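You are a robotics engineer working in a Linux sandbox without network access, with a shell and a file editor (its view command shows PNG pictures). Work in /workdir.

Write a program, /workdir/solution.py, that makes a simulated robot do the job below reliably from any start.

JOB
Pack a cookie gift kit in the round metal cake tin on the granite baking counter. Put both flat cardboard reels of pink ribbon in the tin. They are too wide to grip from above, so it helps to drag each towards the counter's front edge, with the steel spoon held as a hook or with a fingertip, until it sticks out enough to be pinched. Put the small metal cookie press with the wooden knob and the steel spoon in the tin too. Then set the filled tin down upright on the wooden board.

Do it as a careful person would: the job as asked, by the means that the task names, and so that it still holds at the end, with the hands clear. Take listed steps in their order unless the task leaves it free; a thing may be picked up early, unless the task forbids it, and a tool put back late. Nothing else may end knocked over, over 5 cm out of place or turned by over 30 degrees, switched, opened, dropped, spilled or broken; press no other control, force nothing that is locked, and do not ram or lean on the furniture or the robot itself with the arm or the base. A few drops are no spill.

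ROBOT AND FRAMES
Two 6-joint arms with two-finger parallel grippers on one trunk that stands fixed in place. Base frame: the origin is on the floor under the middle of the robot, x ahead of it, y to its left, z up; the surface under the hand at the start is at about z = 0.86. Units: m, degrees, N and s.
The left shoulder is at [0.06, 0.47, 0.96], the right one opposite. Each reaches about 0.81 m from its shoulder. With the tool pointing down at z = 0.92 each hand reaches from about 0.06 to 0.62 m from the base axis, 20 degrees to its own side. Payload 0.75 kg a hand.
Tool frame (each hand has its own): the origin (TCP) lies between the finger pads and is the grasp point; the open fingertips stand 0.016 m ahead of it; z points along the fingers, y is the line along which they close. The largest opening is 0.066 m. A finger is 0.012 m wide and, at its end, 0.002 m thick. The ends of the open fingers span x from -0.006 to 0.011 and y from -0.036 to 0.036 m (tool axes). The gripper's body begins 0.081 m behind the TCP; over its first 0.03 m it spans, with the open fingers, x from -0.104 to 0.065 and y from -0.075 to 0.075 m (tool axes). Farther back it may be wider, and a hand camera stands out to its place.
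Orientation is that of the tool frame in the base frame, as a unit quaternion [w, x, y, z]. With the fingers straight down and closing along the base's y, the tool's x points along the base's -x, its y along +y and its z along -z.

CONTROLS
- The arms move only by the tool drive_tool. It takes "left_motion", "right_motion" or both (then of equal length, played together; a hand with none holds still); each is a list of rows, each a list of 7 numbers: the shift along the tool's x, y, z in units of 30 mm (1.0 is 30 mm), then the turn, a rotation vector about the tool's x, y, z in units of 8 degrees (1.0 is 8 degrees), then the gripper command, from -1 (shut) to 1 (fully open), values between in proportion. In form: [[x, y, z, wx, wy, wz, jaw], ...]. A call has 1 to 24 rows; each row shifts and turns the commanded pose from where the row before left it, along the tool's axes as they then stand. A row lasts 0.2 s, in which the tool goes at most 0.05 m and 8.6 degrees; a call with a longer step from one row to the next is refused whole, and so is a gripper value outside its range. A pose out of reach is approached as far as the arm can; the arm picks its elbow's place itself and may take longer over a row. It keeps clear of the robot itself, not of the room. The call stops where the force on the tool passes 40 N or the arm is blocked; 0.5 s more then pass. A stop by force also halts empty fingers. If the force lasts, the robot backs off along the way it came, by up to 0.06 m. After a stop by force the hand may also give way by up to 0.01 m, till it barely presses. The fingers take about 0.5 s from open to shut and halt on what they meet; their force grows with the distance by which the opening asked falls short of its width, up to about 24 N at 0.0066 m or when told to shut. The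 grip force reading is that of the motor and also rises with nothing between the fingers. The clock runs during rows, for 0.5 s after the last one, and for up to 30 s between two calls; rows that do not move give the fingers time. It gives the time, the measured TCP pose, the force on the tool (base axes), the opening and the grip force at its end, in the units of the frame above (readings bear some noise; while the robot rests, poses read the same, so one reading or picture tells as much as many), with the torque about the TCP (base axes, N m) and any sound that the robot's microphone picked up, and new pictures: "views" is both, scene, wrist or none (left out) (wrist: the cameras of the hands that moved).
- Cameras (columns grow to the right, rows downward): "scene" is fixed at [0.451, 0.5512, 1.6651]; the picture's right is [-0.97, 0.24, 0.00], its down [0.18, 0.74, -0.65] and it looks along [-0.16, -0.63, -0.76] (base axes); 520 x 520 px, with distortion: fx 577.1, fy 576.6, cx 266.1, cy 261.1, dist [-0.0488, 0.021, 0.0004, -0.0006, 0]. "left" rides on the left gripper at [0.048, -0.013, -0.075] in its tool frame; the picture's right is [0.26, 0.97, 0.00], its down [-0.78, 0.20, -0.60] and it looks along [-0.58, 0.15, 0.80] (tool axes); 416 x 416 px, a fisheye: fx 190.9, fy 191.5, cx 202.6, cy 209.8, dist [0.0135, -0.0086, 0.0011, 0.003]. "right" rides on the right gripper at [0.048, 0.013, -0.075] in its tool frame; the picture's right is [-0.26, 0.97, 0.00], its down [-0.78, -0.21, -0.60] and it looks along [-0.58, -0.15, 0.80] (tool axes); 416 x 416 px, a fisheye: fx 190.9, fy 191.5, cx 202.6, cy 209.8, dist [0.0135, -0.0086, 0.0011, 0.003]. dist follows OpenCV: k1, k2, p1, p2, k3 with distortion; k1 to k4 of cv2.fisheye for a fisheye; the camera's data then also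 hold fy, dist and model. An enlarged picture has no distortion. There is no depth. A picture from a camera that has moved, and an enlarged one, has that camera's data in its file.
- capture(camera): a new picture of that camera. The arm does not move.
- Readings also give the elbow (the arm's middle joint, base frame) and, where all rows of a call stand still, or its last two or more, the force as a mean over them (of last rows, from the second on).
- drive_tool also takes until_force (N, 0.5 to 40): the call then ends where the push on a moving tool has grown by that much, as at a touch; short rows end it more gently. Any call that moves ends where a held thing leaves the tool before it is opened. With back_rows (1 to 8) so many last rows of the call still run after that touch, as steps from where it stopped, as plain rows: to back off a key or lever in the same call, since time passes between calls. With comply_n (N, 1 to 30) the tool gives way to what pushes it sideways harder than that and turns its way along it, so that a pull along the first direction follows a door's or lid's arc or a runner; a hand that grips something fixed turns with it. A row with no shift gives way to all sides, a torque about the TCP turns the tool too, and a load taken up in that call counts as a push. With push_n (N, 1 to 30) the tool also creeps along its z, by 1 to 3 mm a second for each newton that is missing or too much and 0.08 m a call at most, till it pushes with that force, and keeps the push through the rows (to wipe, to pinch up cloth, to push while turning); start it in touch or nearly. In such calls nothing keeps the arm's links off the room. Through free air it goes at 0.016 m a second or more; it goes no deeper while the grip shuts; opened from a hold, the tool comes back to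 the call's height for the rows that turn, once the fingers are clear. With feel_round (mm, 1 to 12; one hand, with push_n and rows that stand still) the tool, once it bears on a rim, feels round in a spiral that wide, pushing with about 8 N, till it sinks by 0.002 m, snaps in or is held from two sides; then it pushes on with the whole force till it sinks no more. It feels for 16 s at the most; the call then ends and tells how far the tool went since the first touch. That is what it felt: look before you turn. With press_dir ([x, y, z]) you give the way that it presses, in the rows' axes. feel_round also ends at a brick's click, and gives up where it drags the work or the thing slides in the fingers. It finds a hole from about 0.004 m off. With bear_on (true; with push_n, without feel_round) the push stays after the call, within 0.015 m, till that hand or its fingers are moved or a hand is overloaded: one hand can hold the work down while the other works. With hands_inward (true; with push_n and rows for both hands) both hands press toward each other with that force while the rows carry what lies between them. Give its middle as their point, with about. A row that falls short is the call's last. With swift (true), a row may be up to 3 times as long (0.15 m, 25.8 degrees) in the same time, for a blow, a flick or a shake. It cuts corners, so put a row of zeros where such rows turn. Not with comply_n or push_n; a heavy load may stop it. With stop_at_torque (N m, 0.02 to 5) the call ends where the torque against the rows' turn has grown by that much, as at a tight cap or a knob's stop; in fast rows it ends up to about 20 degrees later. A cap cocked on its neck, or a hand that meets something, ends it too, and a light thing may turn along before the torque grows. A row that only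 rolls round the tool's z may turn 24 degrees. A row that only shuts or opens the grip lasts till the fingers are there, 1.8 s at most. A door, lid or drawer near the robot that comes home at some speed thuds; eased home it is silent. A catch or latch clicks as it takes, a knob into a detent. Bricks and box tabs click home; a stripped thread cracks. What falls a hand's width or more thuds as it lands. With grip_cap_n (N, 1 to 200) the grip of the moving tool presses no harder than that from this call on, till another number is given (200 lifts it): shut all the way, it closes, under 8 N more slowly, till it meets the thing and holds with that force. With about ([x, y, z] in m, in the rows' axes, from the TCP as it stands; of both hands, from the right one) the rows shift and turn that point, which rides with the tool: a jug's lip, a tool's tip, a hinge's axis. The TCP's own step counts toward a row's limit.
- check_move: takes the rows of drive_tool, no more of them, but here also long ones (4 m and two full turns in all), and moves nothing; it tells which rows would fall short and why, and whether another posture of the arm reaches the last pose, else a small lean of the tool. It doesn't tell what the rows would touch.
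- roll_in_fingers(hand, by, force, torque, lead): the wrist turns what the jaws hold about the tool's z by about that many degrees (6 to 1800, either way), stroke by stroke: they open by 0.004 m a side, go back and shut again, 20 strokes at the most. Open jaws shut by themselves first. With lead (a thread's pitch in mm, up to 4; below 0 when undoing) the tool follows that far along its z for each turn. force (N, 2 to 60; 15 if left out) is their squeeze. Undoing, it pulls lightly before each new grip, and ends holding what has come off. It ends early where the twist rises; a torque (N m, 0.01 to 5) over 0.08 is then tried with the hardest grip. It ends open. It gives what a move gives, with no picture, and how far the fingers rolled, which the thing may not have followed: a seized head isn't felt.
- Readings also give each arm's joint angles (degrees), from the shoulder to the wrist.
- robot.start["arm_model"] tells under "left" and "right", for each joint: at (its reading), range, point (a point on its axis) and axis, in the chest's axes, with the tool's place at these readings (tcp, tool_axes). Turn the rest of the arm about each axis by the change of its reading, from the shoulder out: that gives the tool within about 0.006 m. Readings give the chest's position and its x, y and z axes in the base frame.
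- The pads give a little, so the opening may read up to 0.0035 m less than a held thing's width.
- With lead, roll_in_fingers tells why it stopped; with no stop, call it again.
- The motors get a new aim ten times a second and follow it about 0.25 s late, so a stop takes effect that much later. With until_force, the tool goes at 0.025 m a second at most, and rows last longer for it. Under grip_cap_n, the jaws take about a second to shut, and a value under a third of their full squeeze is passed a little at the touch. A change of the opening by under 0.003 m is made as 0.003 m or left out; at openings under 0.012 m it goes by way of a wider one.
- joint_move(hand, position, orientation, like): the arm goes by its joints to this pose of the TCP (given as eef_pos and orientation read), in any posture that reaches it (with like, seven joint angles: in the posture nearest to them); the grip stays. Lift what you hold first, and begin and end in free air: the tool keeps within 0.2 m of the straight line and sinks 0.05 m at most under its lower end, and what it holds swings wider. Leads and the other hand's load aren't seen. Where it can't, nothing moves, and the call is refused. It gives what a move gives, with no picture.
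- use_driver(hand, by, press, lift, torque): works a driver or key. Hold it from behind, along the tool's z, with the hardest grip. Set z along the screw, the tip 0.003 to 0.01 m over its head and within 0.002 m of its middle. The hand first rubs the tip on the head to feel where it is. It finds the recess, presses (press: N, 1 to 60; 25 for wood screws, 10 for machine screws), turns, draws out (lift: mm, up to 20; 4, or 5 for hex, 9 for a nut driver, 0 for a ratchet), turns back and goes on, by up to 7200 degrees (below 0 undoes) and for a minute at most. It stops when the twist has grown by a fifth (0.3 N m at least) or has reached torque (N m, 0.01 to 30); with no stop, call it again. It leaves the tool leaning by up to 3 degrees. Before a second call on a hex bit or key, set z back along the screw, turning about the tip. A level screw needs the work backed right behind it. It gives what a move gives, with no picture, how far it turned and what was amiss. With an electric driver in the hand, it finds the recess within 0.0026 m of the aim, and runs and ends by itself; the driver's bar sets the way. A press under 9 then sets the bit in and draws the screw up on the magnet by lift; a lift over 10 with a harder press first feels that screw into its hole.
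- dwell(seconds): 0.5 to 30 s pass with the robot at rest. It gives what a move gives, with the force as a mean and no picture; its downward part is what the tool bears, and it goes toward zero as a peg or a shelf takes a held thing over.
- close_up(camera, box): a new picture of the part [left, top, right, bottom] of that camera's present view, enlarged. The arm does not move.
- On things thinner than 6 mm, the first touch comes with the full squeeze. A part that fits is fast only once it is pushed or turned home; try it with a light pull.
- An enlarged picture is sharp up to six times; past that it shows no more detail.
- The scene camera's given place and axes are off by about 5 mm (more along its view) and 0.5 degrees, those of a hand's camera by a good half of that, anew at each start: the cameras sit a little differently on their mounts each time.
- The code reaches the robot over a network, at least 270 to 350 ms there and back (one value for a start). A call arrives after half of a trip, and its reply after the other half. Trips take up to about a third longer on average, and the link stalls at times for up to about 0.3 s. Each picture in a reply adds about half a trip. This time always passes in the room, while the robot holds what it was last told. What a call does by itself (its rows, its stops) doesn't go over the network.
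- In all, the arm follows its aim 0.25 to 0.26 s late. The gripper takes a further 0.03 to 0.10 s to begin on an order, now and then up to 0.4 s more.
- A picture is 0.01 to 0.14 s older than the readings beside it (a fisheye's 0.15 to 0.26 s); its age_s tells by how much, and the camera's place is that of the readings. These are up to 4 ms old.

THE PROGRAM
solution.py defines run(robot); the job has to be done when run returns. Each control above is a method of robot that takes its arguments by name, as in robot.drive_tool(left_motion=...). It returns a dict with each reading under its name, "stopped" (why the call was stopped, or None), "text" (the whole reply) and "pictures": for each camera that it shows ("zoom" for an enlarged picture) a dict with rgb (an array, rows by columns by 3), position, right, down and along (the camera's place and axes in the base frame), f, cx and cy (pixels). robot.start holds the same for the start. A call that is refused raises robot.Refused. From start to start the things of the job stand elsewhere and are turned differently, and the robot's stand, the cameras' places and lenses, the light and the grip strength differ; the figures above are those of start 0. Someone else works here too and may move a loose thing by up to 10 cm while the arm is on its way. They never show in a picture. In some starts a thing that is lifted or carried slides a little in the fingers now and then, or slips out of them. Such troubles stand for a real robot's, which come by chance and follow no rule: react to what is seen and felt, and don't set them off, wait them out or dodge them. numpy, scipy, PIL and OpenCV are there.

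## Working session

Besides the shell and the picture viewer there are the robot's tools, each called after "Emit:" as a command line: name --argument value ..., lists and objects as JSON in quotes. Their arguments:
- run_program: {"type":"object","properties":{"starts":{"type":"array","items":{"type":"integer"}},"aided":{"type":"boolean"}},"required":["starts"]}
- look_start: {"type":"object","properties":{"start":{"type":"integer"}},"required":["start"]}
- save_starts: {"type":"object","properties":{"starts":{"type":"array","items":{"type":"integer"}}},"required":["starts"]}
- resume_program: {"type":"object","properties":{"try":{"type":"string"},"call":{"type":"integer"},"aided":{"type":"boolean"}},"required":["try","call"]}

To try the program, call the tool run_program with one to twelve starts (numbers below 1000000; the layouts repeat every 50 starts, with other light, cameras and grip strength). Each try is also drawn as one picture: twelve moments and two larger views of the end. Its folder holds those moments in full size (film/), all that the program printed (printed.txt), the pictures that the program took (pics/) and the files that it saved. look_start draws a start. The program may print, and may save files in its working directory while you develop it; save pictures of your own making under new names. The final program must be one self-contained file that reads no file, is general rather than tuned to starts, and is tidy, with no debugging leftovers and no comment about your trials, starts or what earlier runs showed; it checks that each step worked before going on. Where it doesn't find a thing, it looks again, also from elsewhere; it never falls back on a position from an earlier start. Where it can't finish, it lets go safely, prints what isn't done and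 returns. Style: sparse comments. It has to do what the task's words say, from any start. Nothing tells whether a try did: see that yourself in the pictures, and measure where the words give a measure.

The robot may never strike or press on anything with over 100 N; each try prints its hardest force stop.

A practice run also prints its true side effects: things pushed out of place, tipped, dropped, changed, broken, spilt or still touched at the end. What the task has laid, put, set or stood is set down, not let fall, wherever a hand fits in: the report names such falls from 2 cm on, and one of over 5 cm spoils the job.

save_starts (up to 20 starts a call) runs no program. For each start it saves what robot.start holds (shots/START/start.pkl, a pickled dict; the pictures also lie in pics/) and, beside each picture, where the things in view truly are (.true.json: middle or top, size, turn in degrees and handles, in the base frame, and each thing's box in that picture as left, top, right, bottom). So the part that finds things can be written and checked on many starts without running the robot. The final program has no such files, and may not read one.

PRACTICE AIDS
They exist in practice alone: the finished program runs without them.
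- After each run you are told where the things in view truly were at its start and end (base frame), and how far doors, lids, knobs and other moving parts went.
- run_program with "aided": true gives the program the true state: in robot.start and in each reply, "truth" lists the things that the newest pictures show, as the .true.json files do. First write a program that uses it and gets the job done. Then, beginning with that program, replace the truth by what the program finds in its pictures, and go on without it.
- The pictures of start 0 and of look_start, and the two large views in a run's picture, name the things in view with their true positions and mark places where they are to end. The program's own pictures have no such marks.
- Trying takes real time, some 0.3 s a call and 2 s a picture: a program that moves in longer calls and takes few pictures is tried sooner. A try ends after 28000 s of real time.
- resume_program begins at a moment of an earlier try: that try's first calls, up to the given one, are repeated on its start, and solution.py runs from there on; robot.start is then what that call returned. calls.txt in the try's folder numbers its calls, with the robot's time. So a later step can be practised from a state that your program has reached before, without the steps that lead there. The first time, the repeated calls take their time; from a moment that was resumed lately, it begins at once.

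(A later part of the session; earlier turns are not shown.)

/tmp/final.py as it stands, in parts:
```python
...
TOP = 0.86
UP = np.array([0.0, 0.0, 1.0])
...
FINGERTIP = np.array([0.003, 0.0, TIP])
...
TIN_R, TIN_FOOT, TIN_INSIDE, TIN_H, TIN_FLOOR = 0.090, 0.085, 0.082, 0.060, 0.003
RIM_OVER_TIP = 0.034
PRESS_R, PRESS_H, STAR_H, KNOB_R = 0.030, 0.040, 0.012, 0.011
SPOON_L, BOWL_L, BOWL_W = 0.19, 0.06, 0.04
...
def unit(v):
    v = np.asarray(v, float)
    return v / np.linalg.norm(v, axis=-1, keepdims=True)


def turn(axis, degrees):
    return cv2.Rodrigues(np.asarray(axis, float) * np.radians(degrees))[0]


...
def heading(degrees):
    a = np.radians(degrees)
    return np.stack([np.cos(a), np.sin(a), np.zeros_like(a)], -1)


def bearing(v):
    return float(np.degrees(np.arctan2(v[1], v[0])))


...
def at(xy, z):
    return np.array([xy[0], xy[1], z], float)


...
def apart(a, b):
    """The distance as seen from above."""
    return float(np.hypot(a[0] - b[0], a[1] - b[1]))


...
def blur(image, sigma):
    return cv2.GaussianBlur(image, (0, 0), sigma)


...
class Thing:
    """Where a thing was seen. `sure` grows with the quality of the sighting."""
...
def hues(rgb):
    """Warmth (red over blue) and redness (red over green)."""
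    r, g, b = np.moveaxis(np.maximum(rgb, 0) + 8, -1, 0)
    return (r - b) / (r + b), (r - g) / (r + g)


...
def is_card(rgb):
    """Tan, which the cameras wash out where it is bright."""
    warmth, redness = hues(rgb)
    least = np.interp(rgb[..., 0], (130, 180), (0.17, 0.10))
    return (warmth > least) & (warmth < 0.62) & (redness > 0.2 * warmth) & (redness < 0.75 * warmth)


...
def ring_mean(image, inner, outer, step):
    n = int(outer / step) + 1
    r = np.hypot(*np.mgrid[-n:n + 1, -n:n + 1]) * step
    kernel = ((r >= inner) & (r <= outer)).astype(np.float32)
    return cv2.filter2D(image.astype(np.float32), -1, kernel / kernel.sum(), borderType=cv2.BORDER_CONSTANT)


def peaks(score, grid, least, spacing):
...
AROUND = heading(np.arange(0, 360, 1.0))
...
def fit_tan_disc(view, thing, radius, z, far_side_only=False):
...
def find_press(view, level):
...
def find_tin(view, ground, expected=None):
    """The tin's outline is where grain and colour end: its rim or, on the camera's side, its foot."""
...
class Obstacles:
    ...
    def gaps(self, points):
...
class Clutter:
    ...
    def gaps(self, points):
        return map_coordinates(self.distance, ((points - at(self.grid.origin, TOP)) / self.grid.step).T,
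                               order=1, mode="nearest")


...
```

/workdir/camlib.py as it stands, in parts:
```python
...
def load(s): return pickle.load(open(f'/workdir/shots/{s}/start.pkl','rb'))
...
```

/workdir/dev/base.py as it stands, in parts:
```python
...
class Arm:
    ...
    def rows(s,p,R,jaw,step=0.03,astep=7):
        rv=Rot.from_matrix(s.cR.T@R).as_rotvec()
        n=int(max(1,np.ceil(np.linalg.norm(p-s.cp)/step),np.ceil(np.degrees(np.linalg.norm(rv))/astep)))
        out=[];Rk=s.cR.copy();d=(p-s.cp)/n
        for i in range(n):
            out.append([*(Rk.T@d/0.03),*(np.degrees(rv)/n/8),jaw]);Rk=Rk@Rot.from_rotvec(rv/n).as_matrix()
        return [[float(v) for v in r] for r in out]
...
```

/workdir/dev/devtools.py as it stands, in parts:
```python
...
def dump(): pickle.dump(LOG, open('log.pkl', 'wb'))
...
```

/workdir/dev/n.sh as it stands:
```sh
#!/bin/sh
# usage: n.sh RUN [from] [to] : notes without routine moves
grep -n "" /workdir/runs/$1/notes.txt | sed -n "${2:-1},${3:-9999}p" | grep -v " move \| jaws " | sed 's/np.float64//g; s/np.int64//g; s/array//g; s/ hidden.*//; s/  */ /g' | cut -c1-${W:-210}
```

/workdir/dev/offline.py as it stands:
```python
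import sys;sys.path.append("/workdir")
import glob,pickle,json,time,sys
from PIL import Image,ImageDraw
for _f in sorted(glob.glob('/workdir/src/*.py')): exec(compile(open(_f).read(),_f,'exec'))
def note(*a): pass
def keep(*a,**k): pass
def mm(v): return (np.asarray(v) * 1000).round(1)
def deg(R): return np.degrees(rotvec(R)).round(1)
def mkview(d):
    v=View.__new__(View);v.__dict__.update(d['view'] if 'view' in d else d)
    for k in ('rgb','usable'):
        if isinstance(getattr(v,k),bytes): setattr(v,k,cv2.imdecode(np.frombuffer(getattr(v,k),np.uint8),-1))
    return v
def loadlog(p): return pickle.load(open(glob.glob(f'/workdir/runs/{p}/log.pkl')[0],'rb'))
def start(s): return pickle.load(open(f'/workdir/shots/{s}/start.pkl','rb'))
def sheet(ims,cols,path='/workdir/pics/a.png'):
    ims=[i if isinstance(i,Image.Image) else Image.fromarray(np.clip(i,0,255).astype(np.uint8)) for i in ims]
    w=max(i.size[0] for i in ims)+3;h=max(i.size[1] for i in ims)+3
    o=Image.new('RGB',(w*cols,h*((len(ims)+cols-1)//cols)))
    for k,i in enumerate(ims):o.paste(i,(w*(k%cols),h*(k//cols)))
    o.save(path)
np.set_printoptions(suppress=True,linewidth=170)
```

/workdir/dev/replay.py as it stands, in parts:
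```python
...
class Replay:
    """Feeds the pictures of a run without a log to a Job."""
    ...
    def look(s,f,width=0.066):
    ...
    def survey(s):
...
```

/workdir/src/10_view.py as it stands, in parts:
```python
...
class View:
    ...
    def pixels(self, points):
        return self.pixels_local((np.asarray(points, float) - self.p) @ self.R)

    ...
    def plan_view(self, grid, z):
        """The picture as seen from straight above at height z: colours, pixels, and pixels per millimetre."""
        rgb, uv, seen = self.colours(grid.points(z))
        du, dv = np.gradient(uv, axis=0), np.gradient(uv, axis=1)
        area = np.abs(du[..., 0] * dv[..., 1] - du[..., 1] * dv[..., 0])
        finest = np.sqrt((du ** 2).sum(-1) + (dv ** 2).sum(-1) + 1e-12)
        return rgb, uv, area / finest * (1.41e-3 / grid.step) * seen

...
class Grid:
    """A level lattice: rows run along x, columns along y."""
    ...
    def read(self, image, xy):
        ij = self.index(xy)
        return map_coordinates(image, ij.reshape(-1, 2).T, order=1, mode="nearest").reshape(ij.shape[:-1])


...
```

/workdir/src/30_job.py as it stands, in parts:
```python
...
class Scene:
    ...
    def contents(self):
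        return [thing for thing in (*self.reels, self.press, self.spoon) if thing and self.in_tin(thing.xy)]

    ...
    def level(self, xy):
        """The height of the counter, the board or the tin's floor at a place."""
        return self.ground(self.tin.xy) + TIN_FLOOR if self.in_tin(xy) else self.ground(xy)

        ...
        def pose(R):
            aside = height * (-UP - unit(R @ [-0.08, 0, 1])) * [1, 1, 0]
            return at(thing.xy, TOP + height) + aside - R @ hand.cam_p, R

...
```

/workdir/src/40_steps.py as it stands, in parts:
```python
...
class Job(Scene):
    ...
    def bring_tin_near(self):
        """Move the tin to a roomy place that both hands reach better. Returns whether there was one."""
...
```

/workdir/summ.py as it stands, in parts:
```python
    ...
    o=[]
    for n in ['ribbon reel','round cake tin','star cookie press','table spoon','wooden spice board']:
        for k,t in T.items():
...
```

```bash
cd /workdir && cat > /tmp/r2.py <<'E'
exec(open('/workdir/dev/offline.py').read())
class FR:
    def __init__(s,n): s.start=start(n)
def job46():
    J=Job(FR(46)); J.clutter,J.edge,bxy,byaw,hs=pickle.load(open('/tmp/c46.pkl','rb'))
    for h,(o,p,R) in zip(J.hands,hs): h.offsets,h.rest_p,h.rest_R=o,p,R
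    J.board=Thing(bxy,1,byaw); J.tin=Thing((0.499,-0.152)); J.reels=[Thing((0.54,-0.167)),Thing((0.485,-0.116))]
    J.press=Thing((0.47,-0.179)); J.spoon=Thing((0.52,-0.175),1,129)
    return J
if __name__=='__main__':
    J=job46()
    h=J.clutter.height
    for i in range(25,62): print('%.2f'%(0.1+i*0.01),''.join(' .123456789#'[0 if v==0 else min(2+v//3,11)] if apart((0.1+i*.01,-0.6+j*.01),J.tin.xy)>0.09 or v else 'o' for j,v in enumerate(h[i])))
    obstacles=J.obstacles(J.tin,*J.contents(),counter=False)
    print('gap at tin',obstacles.gaps(at(J.tin.xy,TOP+0.02)[None])-TIN_R)
    for xy in ((0.33,-0.06),(0.35,-0.1),(0.4,-0.15)):
        print(mm(obstacles.gaps(np.linspace(at(J.tin.xy,TOP+0.02),at(xy,TOP+0.02),12))-TIN_R))
    pc=J.plan_carry
    def spy(hand,goals):
        r=pc(hand,goals); print(hand.name,len(goals),r); return None
    J.plan_carry=spy
    J.bring_tin_near()
    far=J.obstacles(J.tin,J.board,*J.contents(),counter=False)
    sticks=at(J.spoon.xy,J.level(J.tin.xy)+0.07)-SPOON_L/2*heading([J.spoon.yaw]); print('spoon end',sticks,far.gaps(sticks),far.gaps(sticks+0.024*UP))
E
python3 /tmp/r2.py
```

```text
0.35 3333444422222222233333                                                                                        
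0.36 3333444422222222233333                                                                                        
0.37 3333444422222222233333                                                                                        
0.38 3333444422222222233333                                                                                        
0.39 3333444422222222#####3                                                                                        
0.40 3333#################3                                                             #####################      
0.41 #####################                       ooo                                    ###########################
0.42 #####################                    ooooooooo                                 ###########################
0.43 #####################                   ooooooooooo                               ############################
0.44 #####################                  ooooooooooooo                             #############################
0.45 ###################                   ooooooooooooooo                            #############################
0.46 ################                     oooooooooooooooo                            #############################
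0.47 ###############                      ooooooooooooooooo                           #############################
0.48 ###############                      ooooooooooooooooo                           #############################
0.49 ###############            111111   oooooooooooooooooo                           #############################
0.50 #############22            111111   oooooooooooooooooo                           #####55555555################
0.51 ##########                 111111   oooooooooooooooooo                           55555555555555###############
0.52 ##########                 111111    ooooooooooooooooo                           55555555555555###############
0.53 ##########                 111111    ooooooooooooooooo                           555555555555555##############
0.54 ##########                 11        oooooooooooooooo                            5555555555555555#############
0.55 ##########                 11         ooooooooooooooo                            55555444444444444############
0.56 ##########                 11          ooooooooooooo                             44444444444444444############
0.57 ##########                 11           ooooooooooo                              44444444444444444############
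0.58 #############################            oooooooo                                 4444444444444444############
0.59 #############################       2#####                                        4444444444444444############
0.60 #############################       ######                                        4444444444444444############
0.61 #############################       ######                     #####              3333333333344444############
0.62 #############################       ######                     #####              33333333333#################
0.63 #############################       ######                     #####              33333333333#################
0.64 ##########################################                     #####              33333333333#################
0.65 ##########################################         #################              33332222222#################
0.66 ###########################################        #################              33332222222#################
0.67 ###########################################        ############################333333322222222################
0.68 ###############################################################################333333322222222################
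0.69 ######################################################################################222222222###############
0.70 ######################################################################################211111111###############
0.71 ######################################################################################211111111#########544444
gap at tin [0.0036924]
[ 3.7 21.1 37.3 52.8 68.  72.4 64.  55.7 47.3 39.  30.6 22.3]
[ 3.7 18.  32.3 45.8 57.3 67.7 77.6 81.1 76.4 71.7 66.9 62.2]
[ 3.7 12.1 20.6 29.  35.6 39.3 42.2 45.5 49.4 53.7 58.4 63.4]
right 12 None
left 12 None
spoon end [[ 0.57978544 -0.24882887  0.933     ]] [-0.005] [-0.005]
```

```bash
cd /workdir && cat runs/0[12]*/printed.txt runs/03[2-9]*/printed.txt | grep -v "^inj" | sort | uniq -c | sort -rn | head -30; cat dev/carryf.py | head -40; nproc
```

```text
     91 Done.
     27 the press has moved
     15 the right arm stopped: fell short
     13 the spoon has moved
      9 the spoon is not in the fingers
      9 the right arm stopped: stopped in row 3 (right hand): the force on the tool changed by as much as was asked; the commanded pose now lies on the row's line, as far along as the tool got
      9 the reel has moved
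      9 no room for a fingertip on the reel
      8 the board is not to be seen
      7 Not done: the tin on the board
      6 the spoon is out of reach
      6 both reels in the tin: the right hand has lost its load
      5 the tin on the board: the tin cannot be carried to the board
      5 the board does not show under the tin
      4 the spoon in the tin: the right hand has lost its load
      4 the spoon does not show in the tin
      4 no clear way for the right arm
      4 Not done: the spoon in the tin; the tin on the board
      3 the tin is not in the fingers
      3 the press is not in the fingers
      3 the press in the tin: the right hand has lost its load
      3 the left arm stopped: stopped in row 1 (left hand): the force on the tool passed its limit at 40 N (the readings are from after the stop); the commanded pose is now the measured one
      3 stopped None
      3 left_grip_width 0.066
      3 Not done: both reels in the tin; the press in the tin; the spoon in the tin; the tin on the board
      2 the tin is not to be seen
      2 the right arm stopped: stopped in row 22 (right hand): the force on the tool changed by as much as was asked; the commanded pose now lies on the row's line, as far along as the tool got
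      2 the reel is not to be seen
      2 the left arm stopped: stopped in row 4 (left hand): the force on the tool passed its limit at 40 N (the readings are from after the stop); the commanded pose is now the measured one
      2 right_grip_width 0.066
import glob,re,numpy as np
for f in sorted(glob.glob('runs/0[12][0-9]_start*/notes.txt')):
    n=int(f[5:8])
    if n<16: continue
    L=open(f).read().split('\n')
    for i,l in enumerate(L):
        if l.startswith('carry'):
            out=[];held=False
            for m in L[i:i+120]:
                if ' jaws 0 ' in m: held=True; pos=re.search(r'pos \[(.*?)\]',m).group(1); continue
                if held and ' jaws ' in m: break
                if held and ' move ' in m:
                    F=np.array(re.search(r'F \[(.*?)\]',m).group(1).split(),float); out.append(round(np.linalg.norm(F)))
            if out:
                p=np.array(pos.split(),float); s=np.array([0.06,0.47 if 'left' in l else -0.47])
                print(f[5:-10], l.split()[1], 'reach %.3f'%np.linalg.norm(p[:2]-s), out)
2
```

```bash
cd /workdir && sh dev/n.sh 035_start49 | grep "survey\|=====\|TROUBLE\|MOVED\|seen press\|press right\|press left\|look" | sed -n 18,75p | cut -c1-150
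```

```text
64:right look 13 91 pos [ 0.5495 -0.1214 1.0068] surprise [ 0.7 2.2 -1.1] [0.3 0.4 0.2]
76:right look 14 125 pos [ 0.4963 -0.1224 1.0233] surprise [0.1 0.4 0.4] [-0.1 0.3 -0.1]
80: seen press [0.4924 0.0324] 0 0.09 gone 1.7
81:===== both reels in the tin
84:right look 15 144 pos [ 0.365 -0.1102 0.9587] surprise [-0.4 2. 0.2] [-0.7 -0.1 -0.1]
92:right look 16 201 pos [ 0.365 -0.1152 0.9017] surprise [-0.3 -0.5 -0.3] [-0. -0.2 0.1]
97:right look 17 136 pos [ 0.3084 -0.1171 0.9635] surprise [-1. 0.6 0.4] [-0.2 0.1 0. ]
102:===== both reels in the tin
105:right look 18 143 pos [ 0.3073 -0.1144 0.9578] surprise [ 0.5 -0.2 0.4] [ 0. 0. -0.1]
113:right look 19 145 pos [ 0.3086 -0.1132 0.9015] surprise [-0. -0.2 -1. ] [-0.1 -0. -0.1]
118:right look 20 131 pos [ 0.3043 -0.113 0.9625] surprise [-0.4 0.5 0.6] [ 0.1 -0.1 0.1]
123:===== both reels in the tin
126:right look 21 75 pos [ 0.547 -0.1224 0.9564] surprise [1.4 0.6 0.3] [ 0.3 0.2 -0.5]
136:right look 22 105 pos [ 0.5603 -0.1582 0.9602] surprise [ 1.4 -2.8 -1.2] [0.4 0.1 0.5]
142:right look 23 96 pos [ 0.2158 -0.1129 0.9465] surprise [-4.7 -0.2 -0.9] [-0.4 -0.8 0.3]
151:right look 24 211 pos [ 0.3277 -0.1102 0.934 ] surprise [2.8 0.5 0.2] [-0.2 0.1 -0.5]
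155:right look 25 57 pos [ 0.5195 -0.0884 1.0154] surprise [1.6 1.7 1.5] [-0. 0.8 0.6]
168:right look 26 116 pos [ 0.4687 -0.094 1.0258] surprise [-1. -1.1 0.2] [ 0.4 0. -0.2]
172: seen press [0.4928 0.0331] 0 0.12 gone 1.1
173:===== the press in the tin
175:right look 27 69 pos [ 0.5189 -0.0971 0.9621] surprise [-0.5 0.8 -0.7] [-0.2 -1. -0.6]
184:right look 28 58 pos [ 0.5558 -0.0883 0.9627] surprise [ 0.8 0.9 -0.9] [-0.1 0.3 0. ]
193:right look 29 132 pos [ 0.5236 -0.1554 1.035 ] surprise [-1.1 -1.8 1.8] [0.1 0.1 0.1]
197: seen press [0.4926 0.0322] 0 0.1 gone 0.9
199:right look 30 136 pos [ 0.4683 -0.182 0.9666] surprise [1.5 0.8 0.3] [-0.7 0.5 0.2]
210:right look 31 122 pos [ 0.4671 -0.1841 0.9247] surprise [-0.1 0.3 -1.6] [0. 0. 0.]
220:right look 32 108 pos [ 0.4254 -0.1539 1.019 ] surprise [-0.7 0.3 2.4] [0.1 0.1 0.1]
224:===== the press in the tin
227:press right 26 21
229:right look 33 126 pos [0.4756 0.0128 0.944 ] surprise [ 1.1 0.2 -2.9] [ 0.6 -0.7 -0.1]
231: seen press [0.4702 0.0191] 0 0.16 gone 26.0
232:MOVED the press has moved
233:===== the press in the tin
236:press right 26 21
238:right look 34 120 pos [ 0.4575 -0.0045 0.9415] surprise [ 0.2 -0.1 -0.3] [0.2 0.2 0.2]
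241:right look 35 115 pos [ 0.4641 -0.0517 1.0207] surprise [-1. 0.1 2.5] [-0.7 0.1 -0. ]
246: seen press [0.4925 0.033 ] 0 0.21 gone 26.3
247:MOVED the press has moved
248:===== the press in the tin
251:press right 26 21
253:right look 36 140 pos [0.4774 0.0119 0.9511] surprise [ 0.8 0.1 -2.4] [ 0.5 -0.4 -0.2]
255: seen press [0.4716 0.0198] 0 0.16 gone 24.7
256:MOVED the press has moved
257:===== the press in the tin
260:press right 26 21
262:right look 37 127 pos [ 0.4596 -0.0036 0.9431] surprise [-0. -0.3 -0.1] [0.1 0.2 0.2]
265:right look 38 112 pos [ 0.4634 -0.0526 1.0195] surprise [-0.6 -0.3 2.6] [-0.6 0.2 -0. ]
270: seen press [0.4924 0.0329] 0 0.21 gone 24.6
271:MOVED the press has moved
272:===== the press in the tin
275:press right 26 21
277:right look 39 137 pos [0.4791 0.0108 0.9526] surprise [ 0.5 0.7 -2.4] [ 0.5 -0.3 -0.1]
279: seen press [0.4923 0.0329] 0 0.35 gone 0.1
287:right look 40 59 pos [ 0.3707 -0.1137 0.984 ] surprise [-2.6 3.1 5.3] [-1. 0.3 -0.5]
298:right look 41 83 pos [ 0.3567 -0.098 1.0123] surprise [ 1.5 -4.2 -2.7] [0.9 0.5 0.6]
302: seen press [ 0.3684 -0.1302] 0 0.4 gone 13.3
303:===== the spoon in the tin
307:right look 42 160 pos [0.2983 0.0408 0.954 ] surprise [-0.6 1. -0.5] [ 0.2 -0.3 0. ]
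```

```bash
cd /workdir && cat > /tmp/p1.py <<'E'
exec(open('/workdir/dev/offline.py').read())
L=loadlog('035_start49'); ims=[]
for k in (33,34,36,39):
    v=mkview(L[k]); im=v.rgb.copy()
    c,_=cv2.findContours(v.usable,cv2.RETR_LIST,cv2.CHAIN_APPROX_NONE); cv2.drawContours(im,c,-1,(0,255,0),1)
    f=find_press(v,lambda xy:TOP); print(k,[(t.xy.round(4),round(t.sure,2)) for t in f])
    for t in f: cv2.circle(im,tuple(v.pixels(at(t.xy,TOP+PRESS_H)).astype(int)),3,(255,0,0),-1)
    ims.append(cv2.resize(im[100:360,80:340],None,fx=1.5,fy=1.5))
sheet(ims,4)
E
python3 /tmp/p1.py
```

```text
33 [(array([0.4702, 0.0191]), np.float64(0.16))]
34 []
36 [(array([0.4716, 0.0198]), np.float64(0.16))]
39 [(array([0.4923, 0.0329]), np.float64(0.35))]
```

View /workdir/pics/a.png

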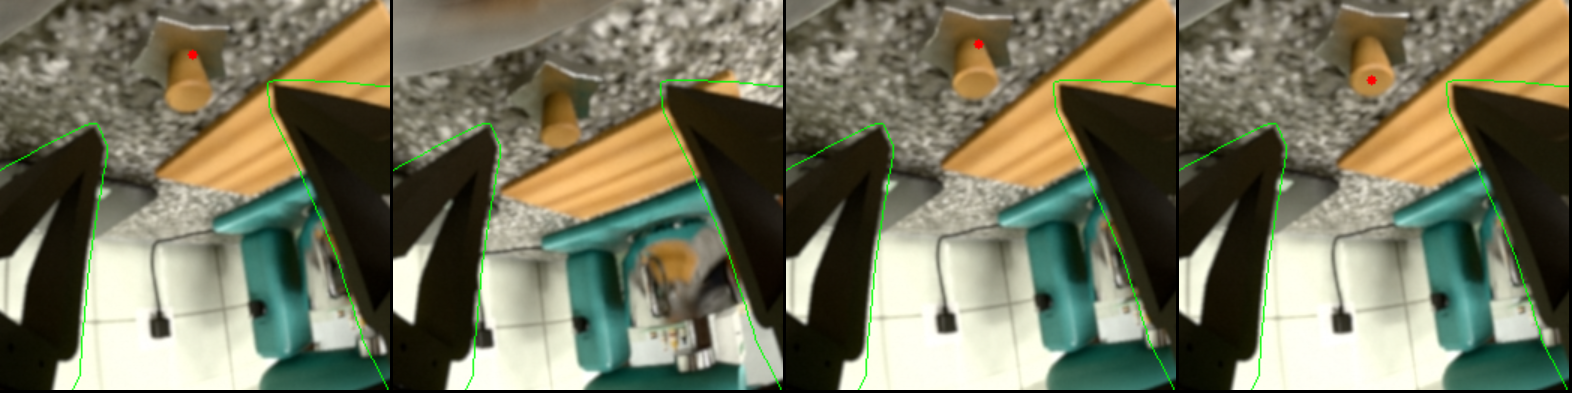

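```bash
cd /workdir && cat > dev/bp.py <<'E'
exec(open('/workdir/dev/offline.py').read())
def find_press2(view, level):
    grid = Grid(0.16, 0.66, -0.38, 0.32, 0.0015)
    rgb, _, detail = view.plan_view(grid, TOP + PRESS_H + 0.003)
    rgb = blur(rgb, 0.8)
    warmth, redness = hues(rgb)
    tan = (detail > 0.25) & is_card(rgb) & (rgb[..., 0] > 80)
    score = ring_mean(tan & (warmth > 0.18) & (redness < 0.55 * warmth), 0, KNOB_R - 0.002, grid.step)
    score -= 1.5 * ring_mean(tan, KNOB_R + 0.003, 0.026, grid.step) + ring_mean(detail < 0.25, 0, 0.02, grid.step)
    score -= np.maximum(ring_mean(tan, 0.022, 0.04, grid.step) - 0.12, 0)
    def top_of(knob):
        slant = (knob.xy - view.p[:2]) / (view.p[2] - TOP - PRESS_H)
        ray = knob.xy + np.arange(0, KNOB_R + (PRESS_H-STAR_H) * np.linalg.norm(slant) + 0.004, 0.001)[:, None] * unit(slant)
        length = 0.001 * (grid.read(tan.astype(np.float32), ray) > 0.5).argmin()
        return Thing(knob.xy + max(length - KNOB_R - 0.002, 0) * unit(slant))
    knobs = [fit_tan_disc(view, top_of(knob), KNOB_R, level(knob.xy) + PRESS_H, True) for knob in peaks(score, grid, 0.5, 0.04)]
    return [knob for knob in knobs if knob]
out=[]
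for run in sorted(glob.glob('/workdir/runs/0[23][0-9]_start*/log.pkl')):
    name=run.split('/')[-2]
    if int(name[:3])<26: continue
    L=pickle.load(open(run,'rb')); rows=[]
    for k,d in enumerate(L):
        if d['tag']!='look' or not d.get('truth'): continue
        t=[x for x in d['truth'] if x['name']=='star cookie press' and 'centre' in x]
        if not t or t[0]['centre'][2]>0.92 or d['width']<0.05: continue
        c=np.array(t[0]['centre']); v=mkview(d)
        if not v.located: continue
        lv=lambda xy:c[2]-0.02
        rows.append((name,k,c,[(x.xy,x.sure) for x in find_press(v,lv)],[(x.xy,x.sure) for x in find_press2(v,lv)]))
    e=[xy-r[2][:2] for r in rows for xy,s in r[3] if s>0.2 and apart(xy,r[2])<0.04]
    if not e: continue
    off=np.median(e,0)
    for r in rows: out.append((r[0],r[1],[[(apart(xy-off,r[2]),s) for xy,s in f] for f in r[3:]]))
pickle.dump(out,open('/tmp/bp.pkl','wb'))
for i in (0,1):
    a=np.array([x for r in out for x in r[2][i]])
    for s in (0.09,0.15):
        b=a[a[:,1]>s]; print(i,s,'good',(b[:,0]<0.005).sum(),'5-10',((b[:,0]>=0.005)&(b[:,0]<0.01)).sum(),'10-40',((b[:,0]>=0.01)&(b[:,0]<0.04)).sum(),'far',(b[:,0]>=0.04).sum())
for r in out:
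    bad=[[(round(e*1000),round(s,2)) for e,s in f if s>0.09] for f in r[2]]
    if any(e>7 for f in bad for e,s in f): print(r[0],r[1],str(bad).replace('np.float64',''))
E
time python3 dev/bp.py | head -70
```

```text
0 0.09 good 648 5-10 65 10-40 4 far 473
0 0.15 good 443 5-10 41 10-40 2 far 242
1 0.09 good 655 5-10 61 10-40 4 far 474
1 0.15 good 447 5-10 40 10-40 2 far 243
028_start66 35 [[(1, (0.18)), (65, (0.23))], [(1, (0.18)), (65, (0.23))]]
028_start66 41 [[(1, (0.28)), (84, (0.13)), (49, (0.14))], [(1, (0.28)), (84, (0.13)), (49, (0.14))]]
028_start66 42 [[(1, (0.21)), (51, (0.29)), (45, (0.19)), (98, (0.3))], [(1, (0.21)), (51, (0.29)), (45, (0.19)), (98, (0.3))]]
028_start67 25 [[(5, (0.19)), (75, (0.12))], [(5, (0.19)), (75, (0.12))]]
028_start67 26 [[(5, (0.3)), (208, (0.15))], [(5, (0.31)), (208, (0.15))]]
028_start67 31 [[(0, (0.49)), (68, (0.15))], [(0, (0.49)), (68, (0.15))]]
028_start67 35 [[(0, (0.28)), (88, (0.11))], [(0, (0.28)), (88, (0.11))]]
028_start67 37 [[(0, (0.51)), (86, (0.14))], [(0, (0.51)), (86, (0.14))]]
028_start67 40 [[(0, (0.35)), (84, (0.24)), (87, (0.15)), (59, (0.12)), (100, (0.19))], [(0, (0.35)), (84, (0.24)), (87, (0.15)), (59, (0.12)), (100, (0.19))]]
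028_start67 42 [[(1, (0.32)), (89, (0.15)), (53, (0.21))], [(1, (0.32)), (89, (0.15)), (53, (0.21))]]
028_start67 43 [[(54, (0.23))], [(54, (0.23))]]
028_start67 46 [[(2, (0.26)), (155, (0.15)), (95, (0.36)), (46, (0.11))], [(2, (0.26)), (155, (0.15)), (95, (0.36)), (46, (0.11))]]
028_start67 47 [[(2, (0.25)), (88, (0.14)), (46, (0.25)), (46, (0.14)), (91, (0.24))], [(2, (0.25)), (88, (0.14)), (46, (0.25)), (46, (0.14)), (91, (0.24))]]
028_start68 31 [[(1, (0.43)), (75, (0.14))], [(1, (0.43)), (75, (0.14))]]
028_start68 32 [[(0, (0.42)), (78, (0.13)), (92, (0.11))], [(0, (0.42)), (78, (0.13)), (92, (0.11))]]
028_start68 35 [[(1, (0.33)), (77, (0.14))], [(1, (0.33)), (77, (0.14))]]
028_start68 39 [[(0, (0.23)), (81, (0.1))], [(0, (0.23)), (81, (0.1))]]
028_start68 40 [[(92, (0.09))], [(92, (0.09))]]
028_start68 41 [[(1, (0.24)), (75, (0.15))], [(1, (0.24)), (75, (0.15))]]
028_start68 42 [[(87, (0.14))], [(87, (0.14))]]
028_start68 45 [[(3, (0.33)), (155, (0.22)), (68, (0.12)), (51, (0.1))], [(3, (0.33)), (155, (0.22)), (68, (0.12)), (51, (0.1))]]
028_start68 46 [[(3, (0.28)), (87, (0.09)), (84, (0.15)), (50, (0.17)), (98, (0.23))], [(3, (0.28)), (87, (0.09)), (84, (0.15)), (50, (0.17)), (98, (0.23))]]
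028_start69 25 [[(241, (0.18))], [(241, (0.18))]]
028_start69 43 [[(1, (0.27)), (59, (0.15))], [(1, (0.27)), (59, (0.15))]]
028_start69 45 [[(1, (0.48)), (61, (0.24))], [(1, (0.48)), (61, (0.24))]]
028_start69 46 [[(0, (0.23)), (105, (0.22))], [(0, (0.23)), (105, (0.22))]]
028_start69 49 [[(9, (0.18)), (59, (0.15)), (127, (0.36)), (95, (0.15)), (148, (0.14))], [(9, (0.18)), (59, (0.15)), (127, (0.36)), (95, (0.15)), (148, (0.14))]]
028_start69 50 [[(58, (0.1)), (131, (0.13))], [(54, (0.1)), (130, (0.13))]]
028_start70 22 [[(6, (0.19)), (83, (0.12))], [(6, (0.19)), (83, (0.12))]]
028_start70 28 [[(1, (0.45)), (96, (0.13)), (72, (0.13))], [(1, (0.45)), (96, (0.13)), (72, (0.13))]]
028_start70 32 [[(1, (0.25)), (94, (0.1))], [(1, (0.25)), (94, (0.1))]]
028_start70 34 [[(1, (0.37)), (102, (0.16))], [(1, (0.37)), (102, (0.16))]]
028_start70 35 [[(1, (0.44)), (85, (0.12))], [(0, (0.45)), (85, (0.12))]]
028_start70 37 [[(0, (0.38)), (100, (0.17)), (74, (0.14))], [(0, (0.38)), (100, (0.17)), (74, (0.14))]]
028_start70 39 [[(1, (0.25)), (60, (0.17))], [(1, (0.25)), (60, (0.17))]]
028_start70 40 [[(100, (0.22)), (42, (0.12))], [(100, (0.22)), (42, (0.12))]]
028_start70 43 [[(2, (0.28)), (158, (0.2)), (119, (0.34)), (68, (0.1))], [(2, (0.28)), (158, (0.2)), (119, (0.34)), (68, (0.1))]]
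028_start70 44 [[(2, (0.24)), (66, (0.18)), (106, (0.13)), (69, (0.22))], [(2, (0.24)), (66, (0.18)), (106, (0.13)), (69, (0.22))]]
028_start71 24 [[(121, (0.14))], [(121, (0.14))]]
028_start71 29 [[(1, (0.45)), (80, (0.17))], [(1, (0.46)), (80, (0.17))]]
028_start71 32 [[(1, (0.45)), (93, (0.1)), (84, (0.12))], [(1, (0.45)), (93, (0.1)), (84, (0.12))]]
028_start71 38 [[(0, (0.47)), (93, (0.12)), (90, (0.16))], [(0, (0.47)), (93, (0.12)), (90, (0.16))]]
028_start71 39 [[(1, (0.41)), (81, (0.13))], [(1, (0.41)), (81, (0.13))]]
028_start71 41 [[(1, (0.39)), (89, (0.14)), (77, (0.17))], [(1, (0.39)), (89, (0.14)), (77, (0.17))]]
028_start71 43 [[(2, (0.24)), (97, (0.18))], [(2, (0.24)), (97, (0.18))]]
028_start71 44 [[(101, (0.24))], [(101, (0.24))]]
028_start71 47 [[(3, (0.27)), (149, (0.21))], [(3, (0.27)), (150, (0.23))]]
028_start71 48 [[(4, (0.22)), (95, (0.14)), (127, (0.26))], [(4, (0.22)), (65, (0.14)), (93, (0.14)), (127, (0.26))]]
028_start72 17 [[(481, (0.09))], [(481, (0.09))]]
028_start72 31 [[(4, (0.11)), (114, (0.12))], [(4, (0.11)), (114, (0.12))]]
028_start72 37 [[(3, (0.31)), (57, (0.13))], [(3, (0.31)), (57, (0.13))]]
028_start72 41 [[(1, (0.46)), (92, (0.13))], [(1, (0.46)), (92, (0.13))]]
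028_start72 42 [[(189, (0.16))], [(189, (0.14))]]
028_start72 45 [[(0, (0.25)), (81, (0.09))], [(0, (0.25)), (81, (0.1))]]
028_start72 47 [[(1, (0.28)), (82, (0.1))], [(1, (0.28)), (82, (0.1))]]
028_start72 48 [[(94, (0.2))], [(94, (0.2))]]
028_start72 51 [[(6, (0.24)), (152, (0.27)), (116, (0.28)), (60, (0.16)), (65, (0.12))], [(6, (0.24)), (152, (0.27)), (116, (0.28)), (60, (0.16)), (65, (0.12))]]
028_start72 52 [[(60, (0.2)), (116, (0.28))], [(54, (0.19)), (116, (0.28))]]
028_start73 9 [[(9, (0.09))], [(6, (0.13))]]
028_start73 33 [[(3, (0.22)), (220, (0.16))], [(3, (0.21)), (220, (0.16))]]
028_start73 34 [[(89, (0.17))], [(89, (0.17))]]
028_start73 38 [[(1, (0.38)), (80, (0.13))], [(1, (0.38)), (80, (0.13))]]
028_start73 46 [[(0, (0.19)), (66, (0.09))], [(0, (0.19)), (66, (0.09))]]
028_start73 53 [[(1, (0.41)), (68, (0.12))], [(1, (0.41)), (68, (0.12))]]
028_start73 56 [[(2, (0.32)), (69, (0.14))], [(2, (0.32)), (69, (0.14))]]
028_start73 59 [[(89, (0.1))], [(89, (0.1))]]Traceback (most recent call last):
  File "/workdir/dev/bp.py", line 42, in <module>
    if any(e>7 for f in bad for e,s in f): print(r[0],r[1],str(bad).replace('np.float64',''))
                                           ~~~~~^^^^^^^^^^^^^^^^^^^^^^^^^^^^^^^^^^^^^^^^^^^^^
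BrokenPipeError: [Errno 32] Broken pipe

real	2m41.278s
user	2m52.972s
sys	0m4.109s
```

```bash
cd /workdir && python3 - <<'E'
import pickle
for r in pickle.load(open('/tmp/bp.pkl','rb')):
    bad=[[(round(e*1000),round(float(s),2)) for e,s in f if s>0.09 and e<0.04] for f in r[2]]
    if any(e>=10 for f in bad for e,s in f): print(r[0],r[1],bad)
E
```

```text
029_start80 37 [[(38, 0.14)], [(38, 0.14)]]
031_start82 131 [[(36, 0.12)], [(36, 0.12)]]
035_start49 33 [[(26, 0.16)], [(26, 0.16)]]
035_start49 36 [[(25, 0.16)], [(25, 0.16)]]
```

```bash
cd /workdir && cat > /tmp/p2.py <<'E'
exec(open('/workdir/dev/offline.py').read())
L=loadlog('035_start49'); ims=[]
for k in (33,34,36,39):
    view=mkview(L[k])
    grid = Grid(0.40, 0.58, -0.06, 0.12, 0.0015)
    rgb, _, detail = view.plan_view(grid, TOP + PRESS_H + 0.003)
    rgb = blur(rgb, 0.8)
    warmth, redness = hues(rgb)
    tan = (detail > 0.25) & is_card(rgb) & (rgb[..., 0] > 80)
    core=tan & (warmth > 0.18) & (redness < 0.55 * warmth)
    score = ring_mean(core, 0, KNOB_R - 0.002, grid.step)
    score -= 1.5 * ring_mean(tan, KNOB_R + 0.003, 0.026, grid.step) + ring_mean(detail < 0.25, 0, 0.02, grid.step)
    score -= np.maximum(ring_mean(tan, 0.022, 0.04, grid.step) - 0.12, 0)
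    pk=peaks(score,grid,0.5,0.04); print(k,view.p.round(3),[(t.xy.round(4),round(t.sure,2)) for t in pk])
    m=np.dstack([tan,core,np.clip(score,0,1)])*255.
    a=np.vstack([rgb,m]); ims.append(cv2.resize(np.clip(a,0,255).astype(np.uint8),None,fx=2.5,fy=2.5,interpolation=0))
sheet(ims,4)
E
python3 /tmp/p2.py
```

```text
33 [ 0.416 -0.037  0.988] [(array([0.4675, 0.0135]), 0.72), (array([ 0.442 , -0.0525]), 0.66)]
34 [ 0.415 -0.068  0.987] [(array([ 0.4255, -0.0525]), 0.55)]
36 [ 0.418 -0.039  0.995] [(array([0.469 , 0.0135]), 0.72), (array([ 0.4435, -0.0525]), 0.65)]
39 [ 0.419 -0.039  0.997] [(array([0.4885, 0.027 ]), 0.7), (array([ 0.4435, -0.0525]), 0.65)]
```

View /workdir/pics/a.png

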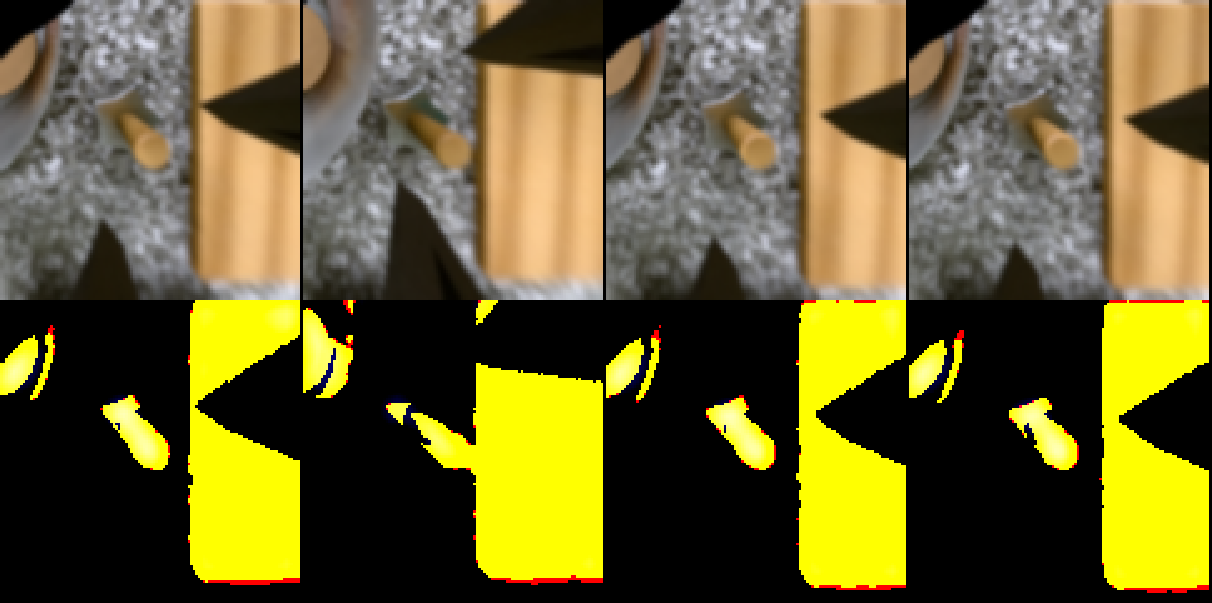

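```bash
cd /workdir && sed -i 's/KNOB_R + (PRESS_H-STAR_H) \* np.linalg.norm(slant) + 0.004/KNOB_R + 1.3 * PRESS_H * np.linalg.norm(slant)/' dev/bp.py && python3 dev/bp.py 2>/dev/null | head -4; python3 - <<'E'
import pickle
for r in pickle.load(open('/tmp/bp.pkl','rb')):
    bad=[[(round(e*1000),round(float(s),2)) for e,s in f if s>0.09 and e<0.04] for f in r[2]]
    if any(e>=10 for f in bad for e,s in f): print(r[0],r[1],bad)
E
sh dev/n.sh 035_start45 | grep -A14 "spoon down" | tail -22 | cut -c1-170; grep -h "jaws 0 w 0.00\|^carry" runs/03[245]*/notes.txt | grep -A1 carry | grep jaws | cut -c1-60
```

```text
0 0.09 good 648 5-10 65 10-40 4 far 473
0 0.15 good 443 5-10 41 10-40 2 far 242
1 0.09 good 656 5-10 61 10-40 2 far 472
1 0.15 good 449 5-10 40 10-40 0 far 241
029_start80 37 [[(38, 0.14)], [(38, 0.14)]]
031_start82 131 [[(36, 0.12)], [(36, 0.12)]]
035_start49 33 [[(26, 0.16)], [(0, 0.33)]]
035_start49 36 [[(25, 0.16)], [(0, 0.34)]]
249:left look 34 78 pos [0.376 0.0839 1.0115] surprise [-0.6 0.2 1. ] [-0.3 -0.2 0.2]
250: seen board [0.503 0.15 ] 0 1.45 gone 4.3
251: seen tin [ 0.3872 -0.0794] 0 0.1 gone 1.5
252: seen reel [ 0.4136 -0.1126] 0 0.09 gone 0.5
253: seen reel [ 0.4017 -0.0359] 0 0.18 gone 2.8
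254: seen spoon [0.3531 0.0615] 181 0.84 gone 1.4
256:left look 35 140 pos [0.3168 0.0638 0.9498] surprise [ 0.7 -0.2 -0.7] [ 0.3 0.2 -0.1]
265:spoon down left (0, -22, 180) 13.1 16.1 [-0.33 0.92 -0.21]
267:left look 36 81 pos [ 0.4059 -0.0897 0.9958] surprise [-1.2 1.2 0.3] [0.2 0.1 0.1]
268: seen tin [ 0.389 -0.0793] 0 0.19 gone 2.4
269: seen press [ 0.3499 -0.0807] 0 0.18 gone 0.2
280:left look 37 85 pos [ 0.3463 -0.0428 1.0456] surprise [ 1.3 -0.1 1.9] [ 0. -0.1 0.3]
281: seen tin [ 0.3883 -0.0775] 0 0.19 gone 1.3
282: seen reel [ 0.4141 -0.1145] 0 0.11 gone 2.5
283: seen press [ 0.35 -0.0805] 0 0.14 gone 0.2
284: spoon in tin 0.52 110
286:left look 38 78 pos [ 0.3351 -0.0165 1.11 ] surprise [ 0.6 -0.6 -0.2] [ 0. -0. 0.]
287: seen tin [ 0.3886 -0.0776] 0 0.05 gone 1.6
288: seen reel [ 0.4137 -0.1156] 0 0.08 gone 3.6
289: seen press [ 0.351 -0.0804] 0 0.1 gone 1.0
290: spoon in tin 0.45 110
291:TROUBLE the spoon does not show in the tin
right jaws 0 w 0.0014 32.8 pos [ 0.4222 -0.1426  0.9012] F [
left jaws 0 w 0.0014 33.6 pos [0.2929 0.0527 0.9014] F [ 3.5
right jaws 0 w 0.0013 32.8 pos [ 0.4246 -0.1817  0.9017] F [
left jaws 0 w 0.0014 32.6 pos [0.26   0.0294 0.9028] F [ 2.4
right jaws 0 w 0.0013 23.7 pos [ 0.4141 -0.1775  0.9008] F [
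left jaws 0 w 0.0013 24.2 pos [0.3925 0.0502 0.9065] F [ 6. 
right jaws 0 w 0.0035 27.1 pos [ 0.4671 -0.1897  0.9016] F [
left jaws 0 w 0.0014 27.1 pos [ 0.343  -0.0066  0.908 ] F [ 
right jaws 0 w 0.0032 30.9 pos [ 0.4096 -0.2183  0.9017] F [
left jaws 0 w 0.0026 30.6 pos [ 0.2564 -0.0131  0.9002] F [ 
right jaws 0 w 0.0034 33.3 pos [ 0.4685 -0.1838  0.9018] F [
left jaws 0 w 0.001 32.9 pos [ 0.3336 -0.098   0.9144] F [ 1
```

```bash
cd /workdir && cat > /tmp/r3.py <<'E'
exec(open('/workdir/dev/replay.py').read())
r=Replay('034_start45'); J=r.survey()
ims=[]
for f in r.looks[34:]:
    hand,v=r.look(f)
    print(f,v.located,hand.pose()[0].round(3),[(t.xy.round(3).tolist(),round(t.sure,2)) for t in find_tin(v,J.ground)])
E
python3 /tmp/r3.py; sed -n '165,226p' runs/034_start45/calls.txt | awk '{printf "%s:%s ", $1,$2}'
```

```text
187_left 85 [ 0.426 -0.08   0.994] [([0.389, -0.079], 0.12)]
199_left 93 [0.409 0.011 1.035] [([0.39, -0.08], 0.14)]
202_left 103 [0.462 0.119 1.027] []
204_left 102 [ 0.383 -0.011  1.012] [([0.388, -0.079], 0.24)]
207_left 60 [ 0.324 -0.021  0.962] []
214_left 50 [ 0.321 -0.018  0.939] []
223_left 97 [0.299 0.151 1.082] []
225_left 78 [0.419 0.059 1.059] [([0.396, -0.068], 0.06)]
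227_left 105 [0.333 0.069 1.077] [([0.394, -0.068], 0.03)]
231_right 142 [ 0.36  -0.3    1.073] [([0.393, -0.066], 0.08)]
233_right 139 [ 0.47  -0.179  1.058] [([0.393, -0.066], 0.14)]
235_right 97 [ 0.341 -0.078  1.08 ] [([0.394, -0.068], 0.13)]
240_left 105 [0.464 0.121 1.013] []
242_left 97 [0.388 0.002 1.012] [([0.395, -0.067], 0.26)]
244_left 62 [ 0.331 -0.011  0.962] [([0.397, -0.068], 0.06)]
253_left 37 [ 0.327 -0.008  0.939] []
256_left 45 [0.398 0.111 0.938] []
262_left 70 [0.453 0.127 1.013] [([0.476, 0.14], 0.1)]
265_left 99 [0.368 0.118 1.014] [([0.474, 0.141], 0.04)]
165:330.1 166:331.3 167:336.5 168:337.7 169:344.2 170:345.5 171:347.6 172:348.6 173:349.7 174:351.8 175:353.0 176:354.7 177:355.8 178:359.6 179:360.7 180:361.7 181:363.1 182:364.9 183:366.4 184:369.8 185:371.0 186:373.4 187:374.6 188:376.9 189:378.1 190:381.3 191:383.8 192:385.1 193:387.4 194:388.6 195:391.0 196:392.2 197:400.8 198:406.9 199:408.1 200:409.4 201:414.7 202:415.9 203:422.4 204:423.6 205:425.6 206:426.6 207:427.6 208:429.6 209:430.9 210:432.5 211:433.5 212:434.8 213:438.8 214:439.8 215:441.0 216:443.6 217:446.1 218:447.9 219:449.6 220:451.9 221:453.2 222:455.4 223:456.6 224:458.5 225:459.5 226:464.0 
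```

```bash
cd /workdir && python3 - <<'E'
exec(open('/workdir/dev/offline.py').read())
sheet([Image.open(f'runs/034_start45/pics/{f}.png') for f in ('207_left','214_left','244_left','253_left')],4)
E
grep -h "^carry\|jaws 0 w 0.00\| move .* w 0.00" runs/0[23]*/notes.txt | awk '/^carry/{if(n)print first,min; n=0; on=1; next} on&&/jaws 0 w/&&n==0{first=$5; min=$5; n=1; next} on&&n>0&&n<6&&/move/{w=$(NF-1); if(w<min)min=w; n++}' | sort -k2 -n | uniq -c | head -20
```

```text
      1 0.0013 0.0006
      4 0.0014 0.0007
      4 0.0011 0.0008
      5 0.0012 0.0008
      6 0.0013 0.0008
      3 0.0014 0.0008
      1 0.0015 0.0008
      3 0.0012 0.0009
      9 0.0013 0.0009
      4 0.0014 0.0009
      4 0.0015 0.0009
      2 0.0016 0.0009
      2 0.0032 0.0009
      1 0.001 0.001
      2 0.0012 0.001
      4 0.0013 0.001
      6 0.0014 0.001
      2 0.0015 0.001
      1 0.0016 0.001
      1 0.0026 0.001
```

View /workdir/pics/a.png

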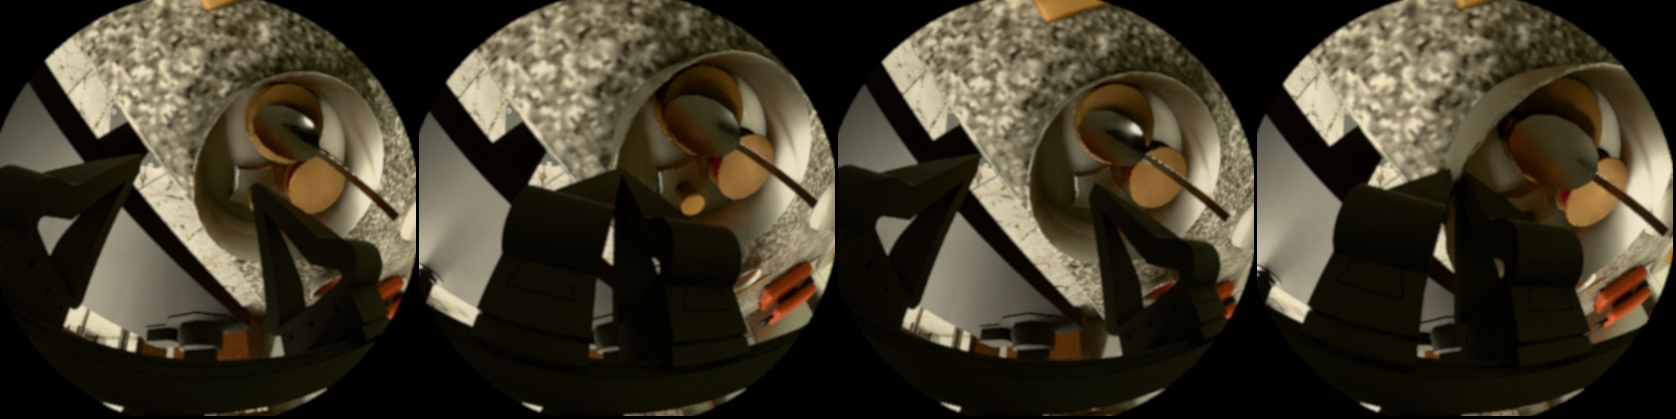

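```bash
cd /workdir && grep -h "^swing" runs/0[23]*/notes.txt | sed 's/np.float[0-9]*//g' | tr -d '(),' | awk '{print "tilt",$3,"rise",$4}' | sort | uniq -c | sort -rn | head -20 | tr '\n' ';'; echo; grep -h "^swing" runs/0[23]*/notes.txt | awk '{print $NF}' | sort -n | cut -c1-4 | tr '\n' ' '
cat > /tmp/r4.py <<'E'
exec(open('/workdir/dev/replay.py').read())
def swing2(view, pivot, outward, fits):
    slopes = np.gradient(blur(np.sqrt(view.rgb * view.balance + 10), 0.8), axis=(1, 0))
    rim = (TIN_R - 0.001) * AROUND[::2] - (TIN_R - 0.003) * outward + RIM_OVER_TIP * UP
    rims = [(rim + rise * UP) @ (turn(UP, swing) @ turn(np.cross(UP, outward), tilt)).T for swing, tilt, rise in fits]
    uv = view.pixels(pivot + rims).astype(np.float32)
    way = np.roll(uv, 1, 1) - np.roll(uv, -1, 1)
    weight = np.sqrt(np.linalg.norm(way, axis=-1)) * cv2.remap(view.usable, uv, None, cv2.INTER_NEAREST)
    u, v = np.split(unit(way), 2, axis=-1)
    du, dv = (cv2.remap(slope, uv, None, cv2.INTER_LINEAR) for slope in slopes)
    across, along = (np.linalg.norm(slope, axis=-1) for slope in (du * v - dv * u, du * u + dv * v))
    match = (np.tanh(np.maximum(across - 2 * along, 0)) * weight).sum(1) / (weight.sum(1) + 20)
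    return fits[match.argmax()], round(float(match.max()),2)
A=list(itertools.product(range(-16, 17), range(-3, 8), (-0.004, -0.001, 0.002)))
B=list(itertools.product(range(-16, 17,2), range(-12, 9,2), np.arange(-0.04,-0.012,0.003).round(3)))
if __name__=='__main__':
  r=Replay('034_start45'); J=r.survey()
  for f in r.looks[34:]:
    hand,v=r.look(f,0.001 if f in('214_left','253_left') else 0.066)
    if f in ('214_left','253_left'):
        p,R=hand.pose(); tin=np.array([0.388,-0.079]) if f[1]=='1' else np.array([0.395,-0.067])
        o=heading(bearing((p+R@FINGERTIP)[:2]-tin))
        print(f,swing2(v,p+R@FINGERTIP,o,A),swing2(v,p+R@FINGERTIP,o,B))
E
python3 /tmp/r4.py
```

```text
     11 tilt 4 rise -0.004;     11 tilt 3 rise -0.004;     11 tilt 2 rise -0.004;      9 tilt 7 rise -0.004;      7 tilt 6 rise -0.004;      7 tilt 1 rise -0.004;      5 tilt 7 rise -0.001;      5 tilt 6 rise -0.001;      4 tilt 6 rise 0.002;      4 tilt 3 rise -0.001;      3 tilt 7 rise 0.002;      3 tilt 5 rise -0.004;      3 tilt 5 rise -0.001;      2 tilt 5 rise 0.002;      2 tilt 4 rise 0.002;      2 tilt 4 rise -0.001;      2 tilt 2 rise 0.002;      2 tilt 1 rise 0.002;      2 tilt 0 rise -0.004;      1 tilt 3 rise 0.002;
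0.33 0.45 0.46 0.47 0.49 0.49 0.5 0.5 0.51 0.51 0.52 0.52 0.52 0.53 0.53 0.53 0.54 0.54 0.54 0.54 0.55 0.55 0.55 0.55 0.55 0.55 0.56 0.56 0.57 0.57 0.57 0.58 0.59 0.59 0.59 0.59 0.59 0.59 0.6 0.6 0.6 0.6 0.61 0.61 0.62 0.62 0.62 0.63 0.63 0.64 0.64 0.64 0.64 0.64 0.64 0.64 0.64 0.64 0.64 0.65 0.65 0.65 0.66 0.66 0.67 0.67 0.67 0.67 0.67 0.67 0.67 0.68 0.68 0.68 0.68 0.68 0.68 0.69 0.69 0.69 0.7 0.7 0.7 0.71 0.71 0.71 0.71 0.73 0.74 0.74 0.76 0.76 0.76 0.77 0.79 0.79 0.8 0.8 0.8 0.81 214_left ((15, 7, -0.004), 0.37) ((8, -2, np.float64(-0.031)), 0.52)
253_left ((2, 7, -0.004), 0.46) ((0, 4, np.float64(-0.013)), 0.45)
```

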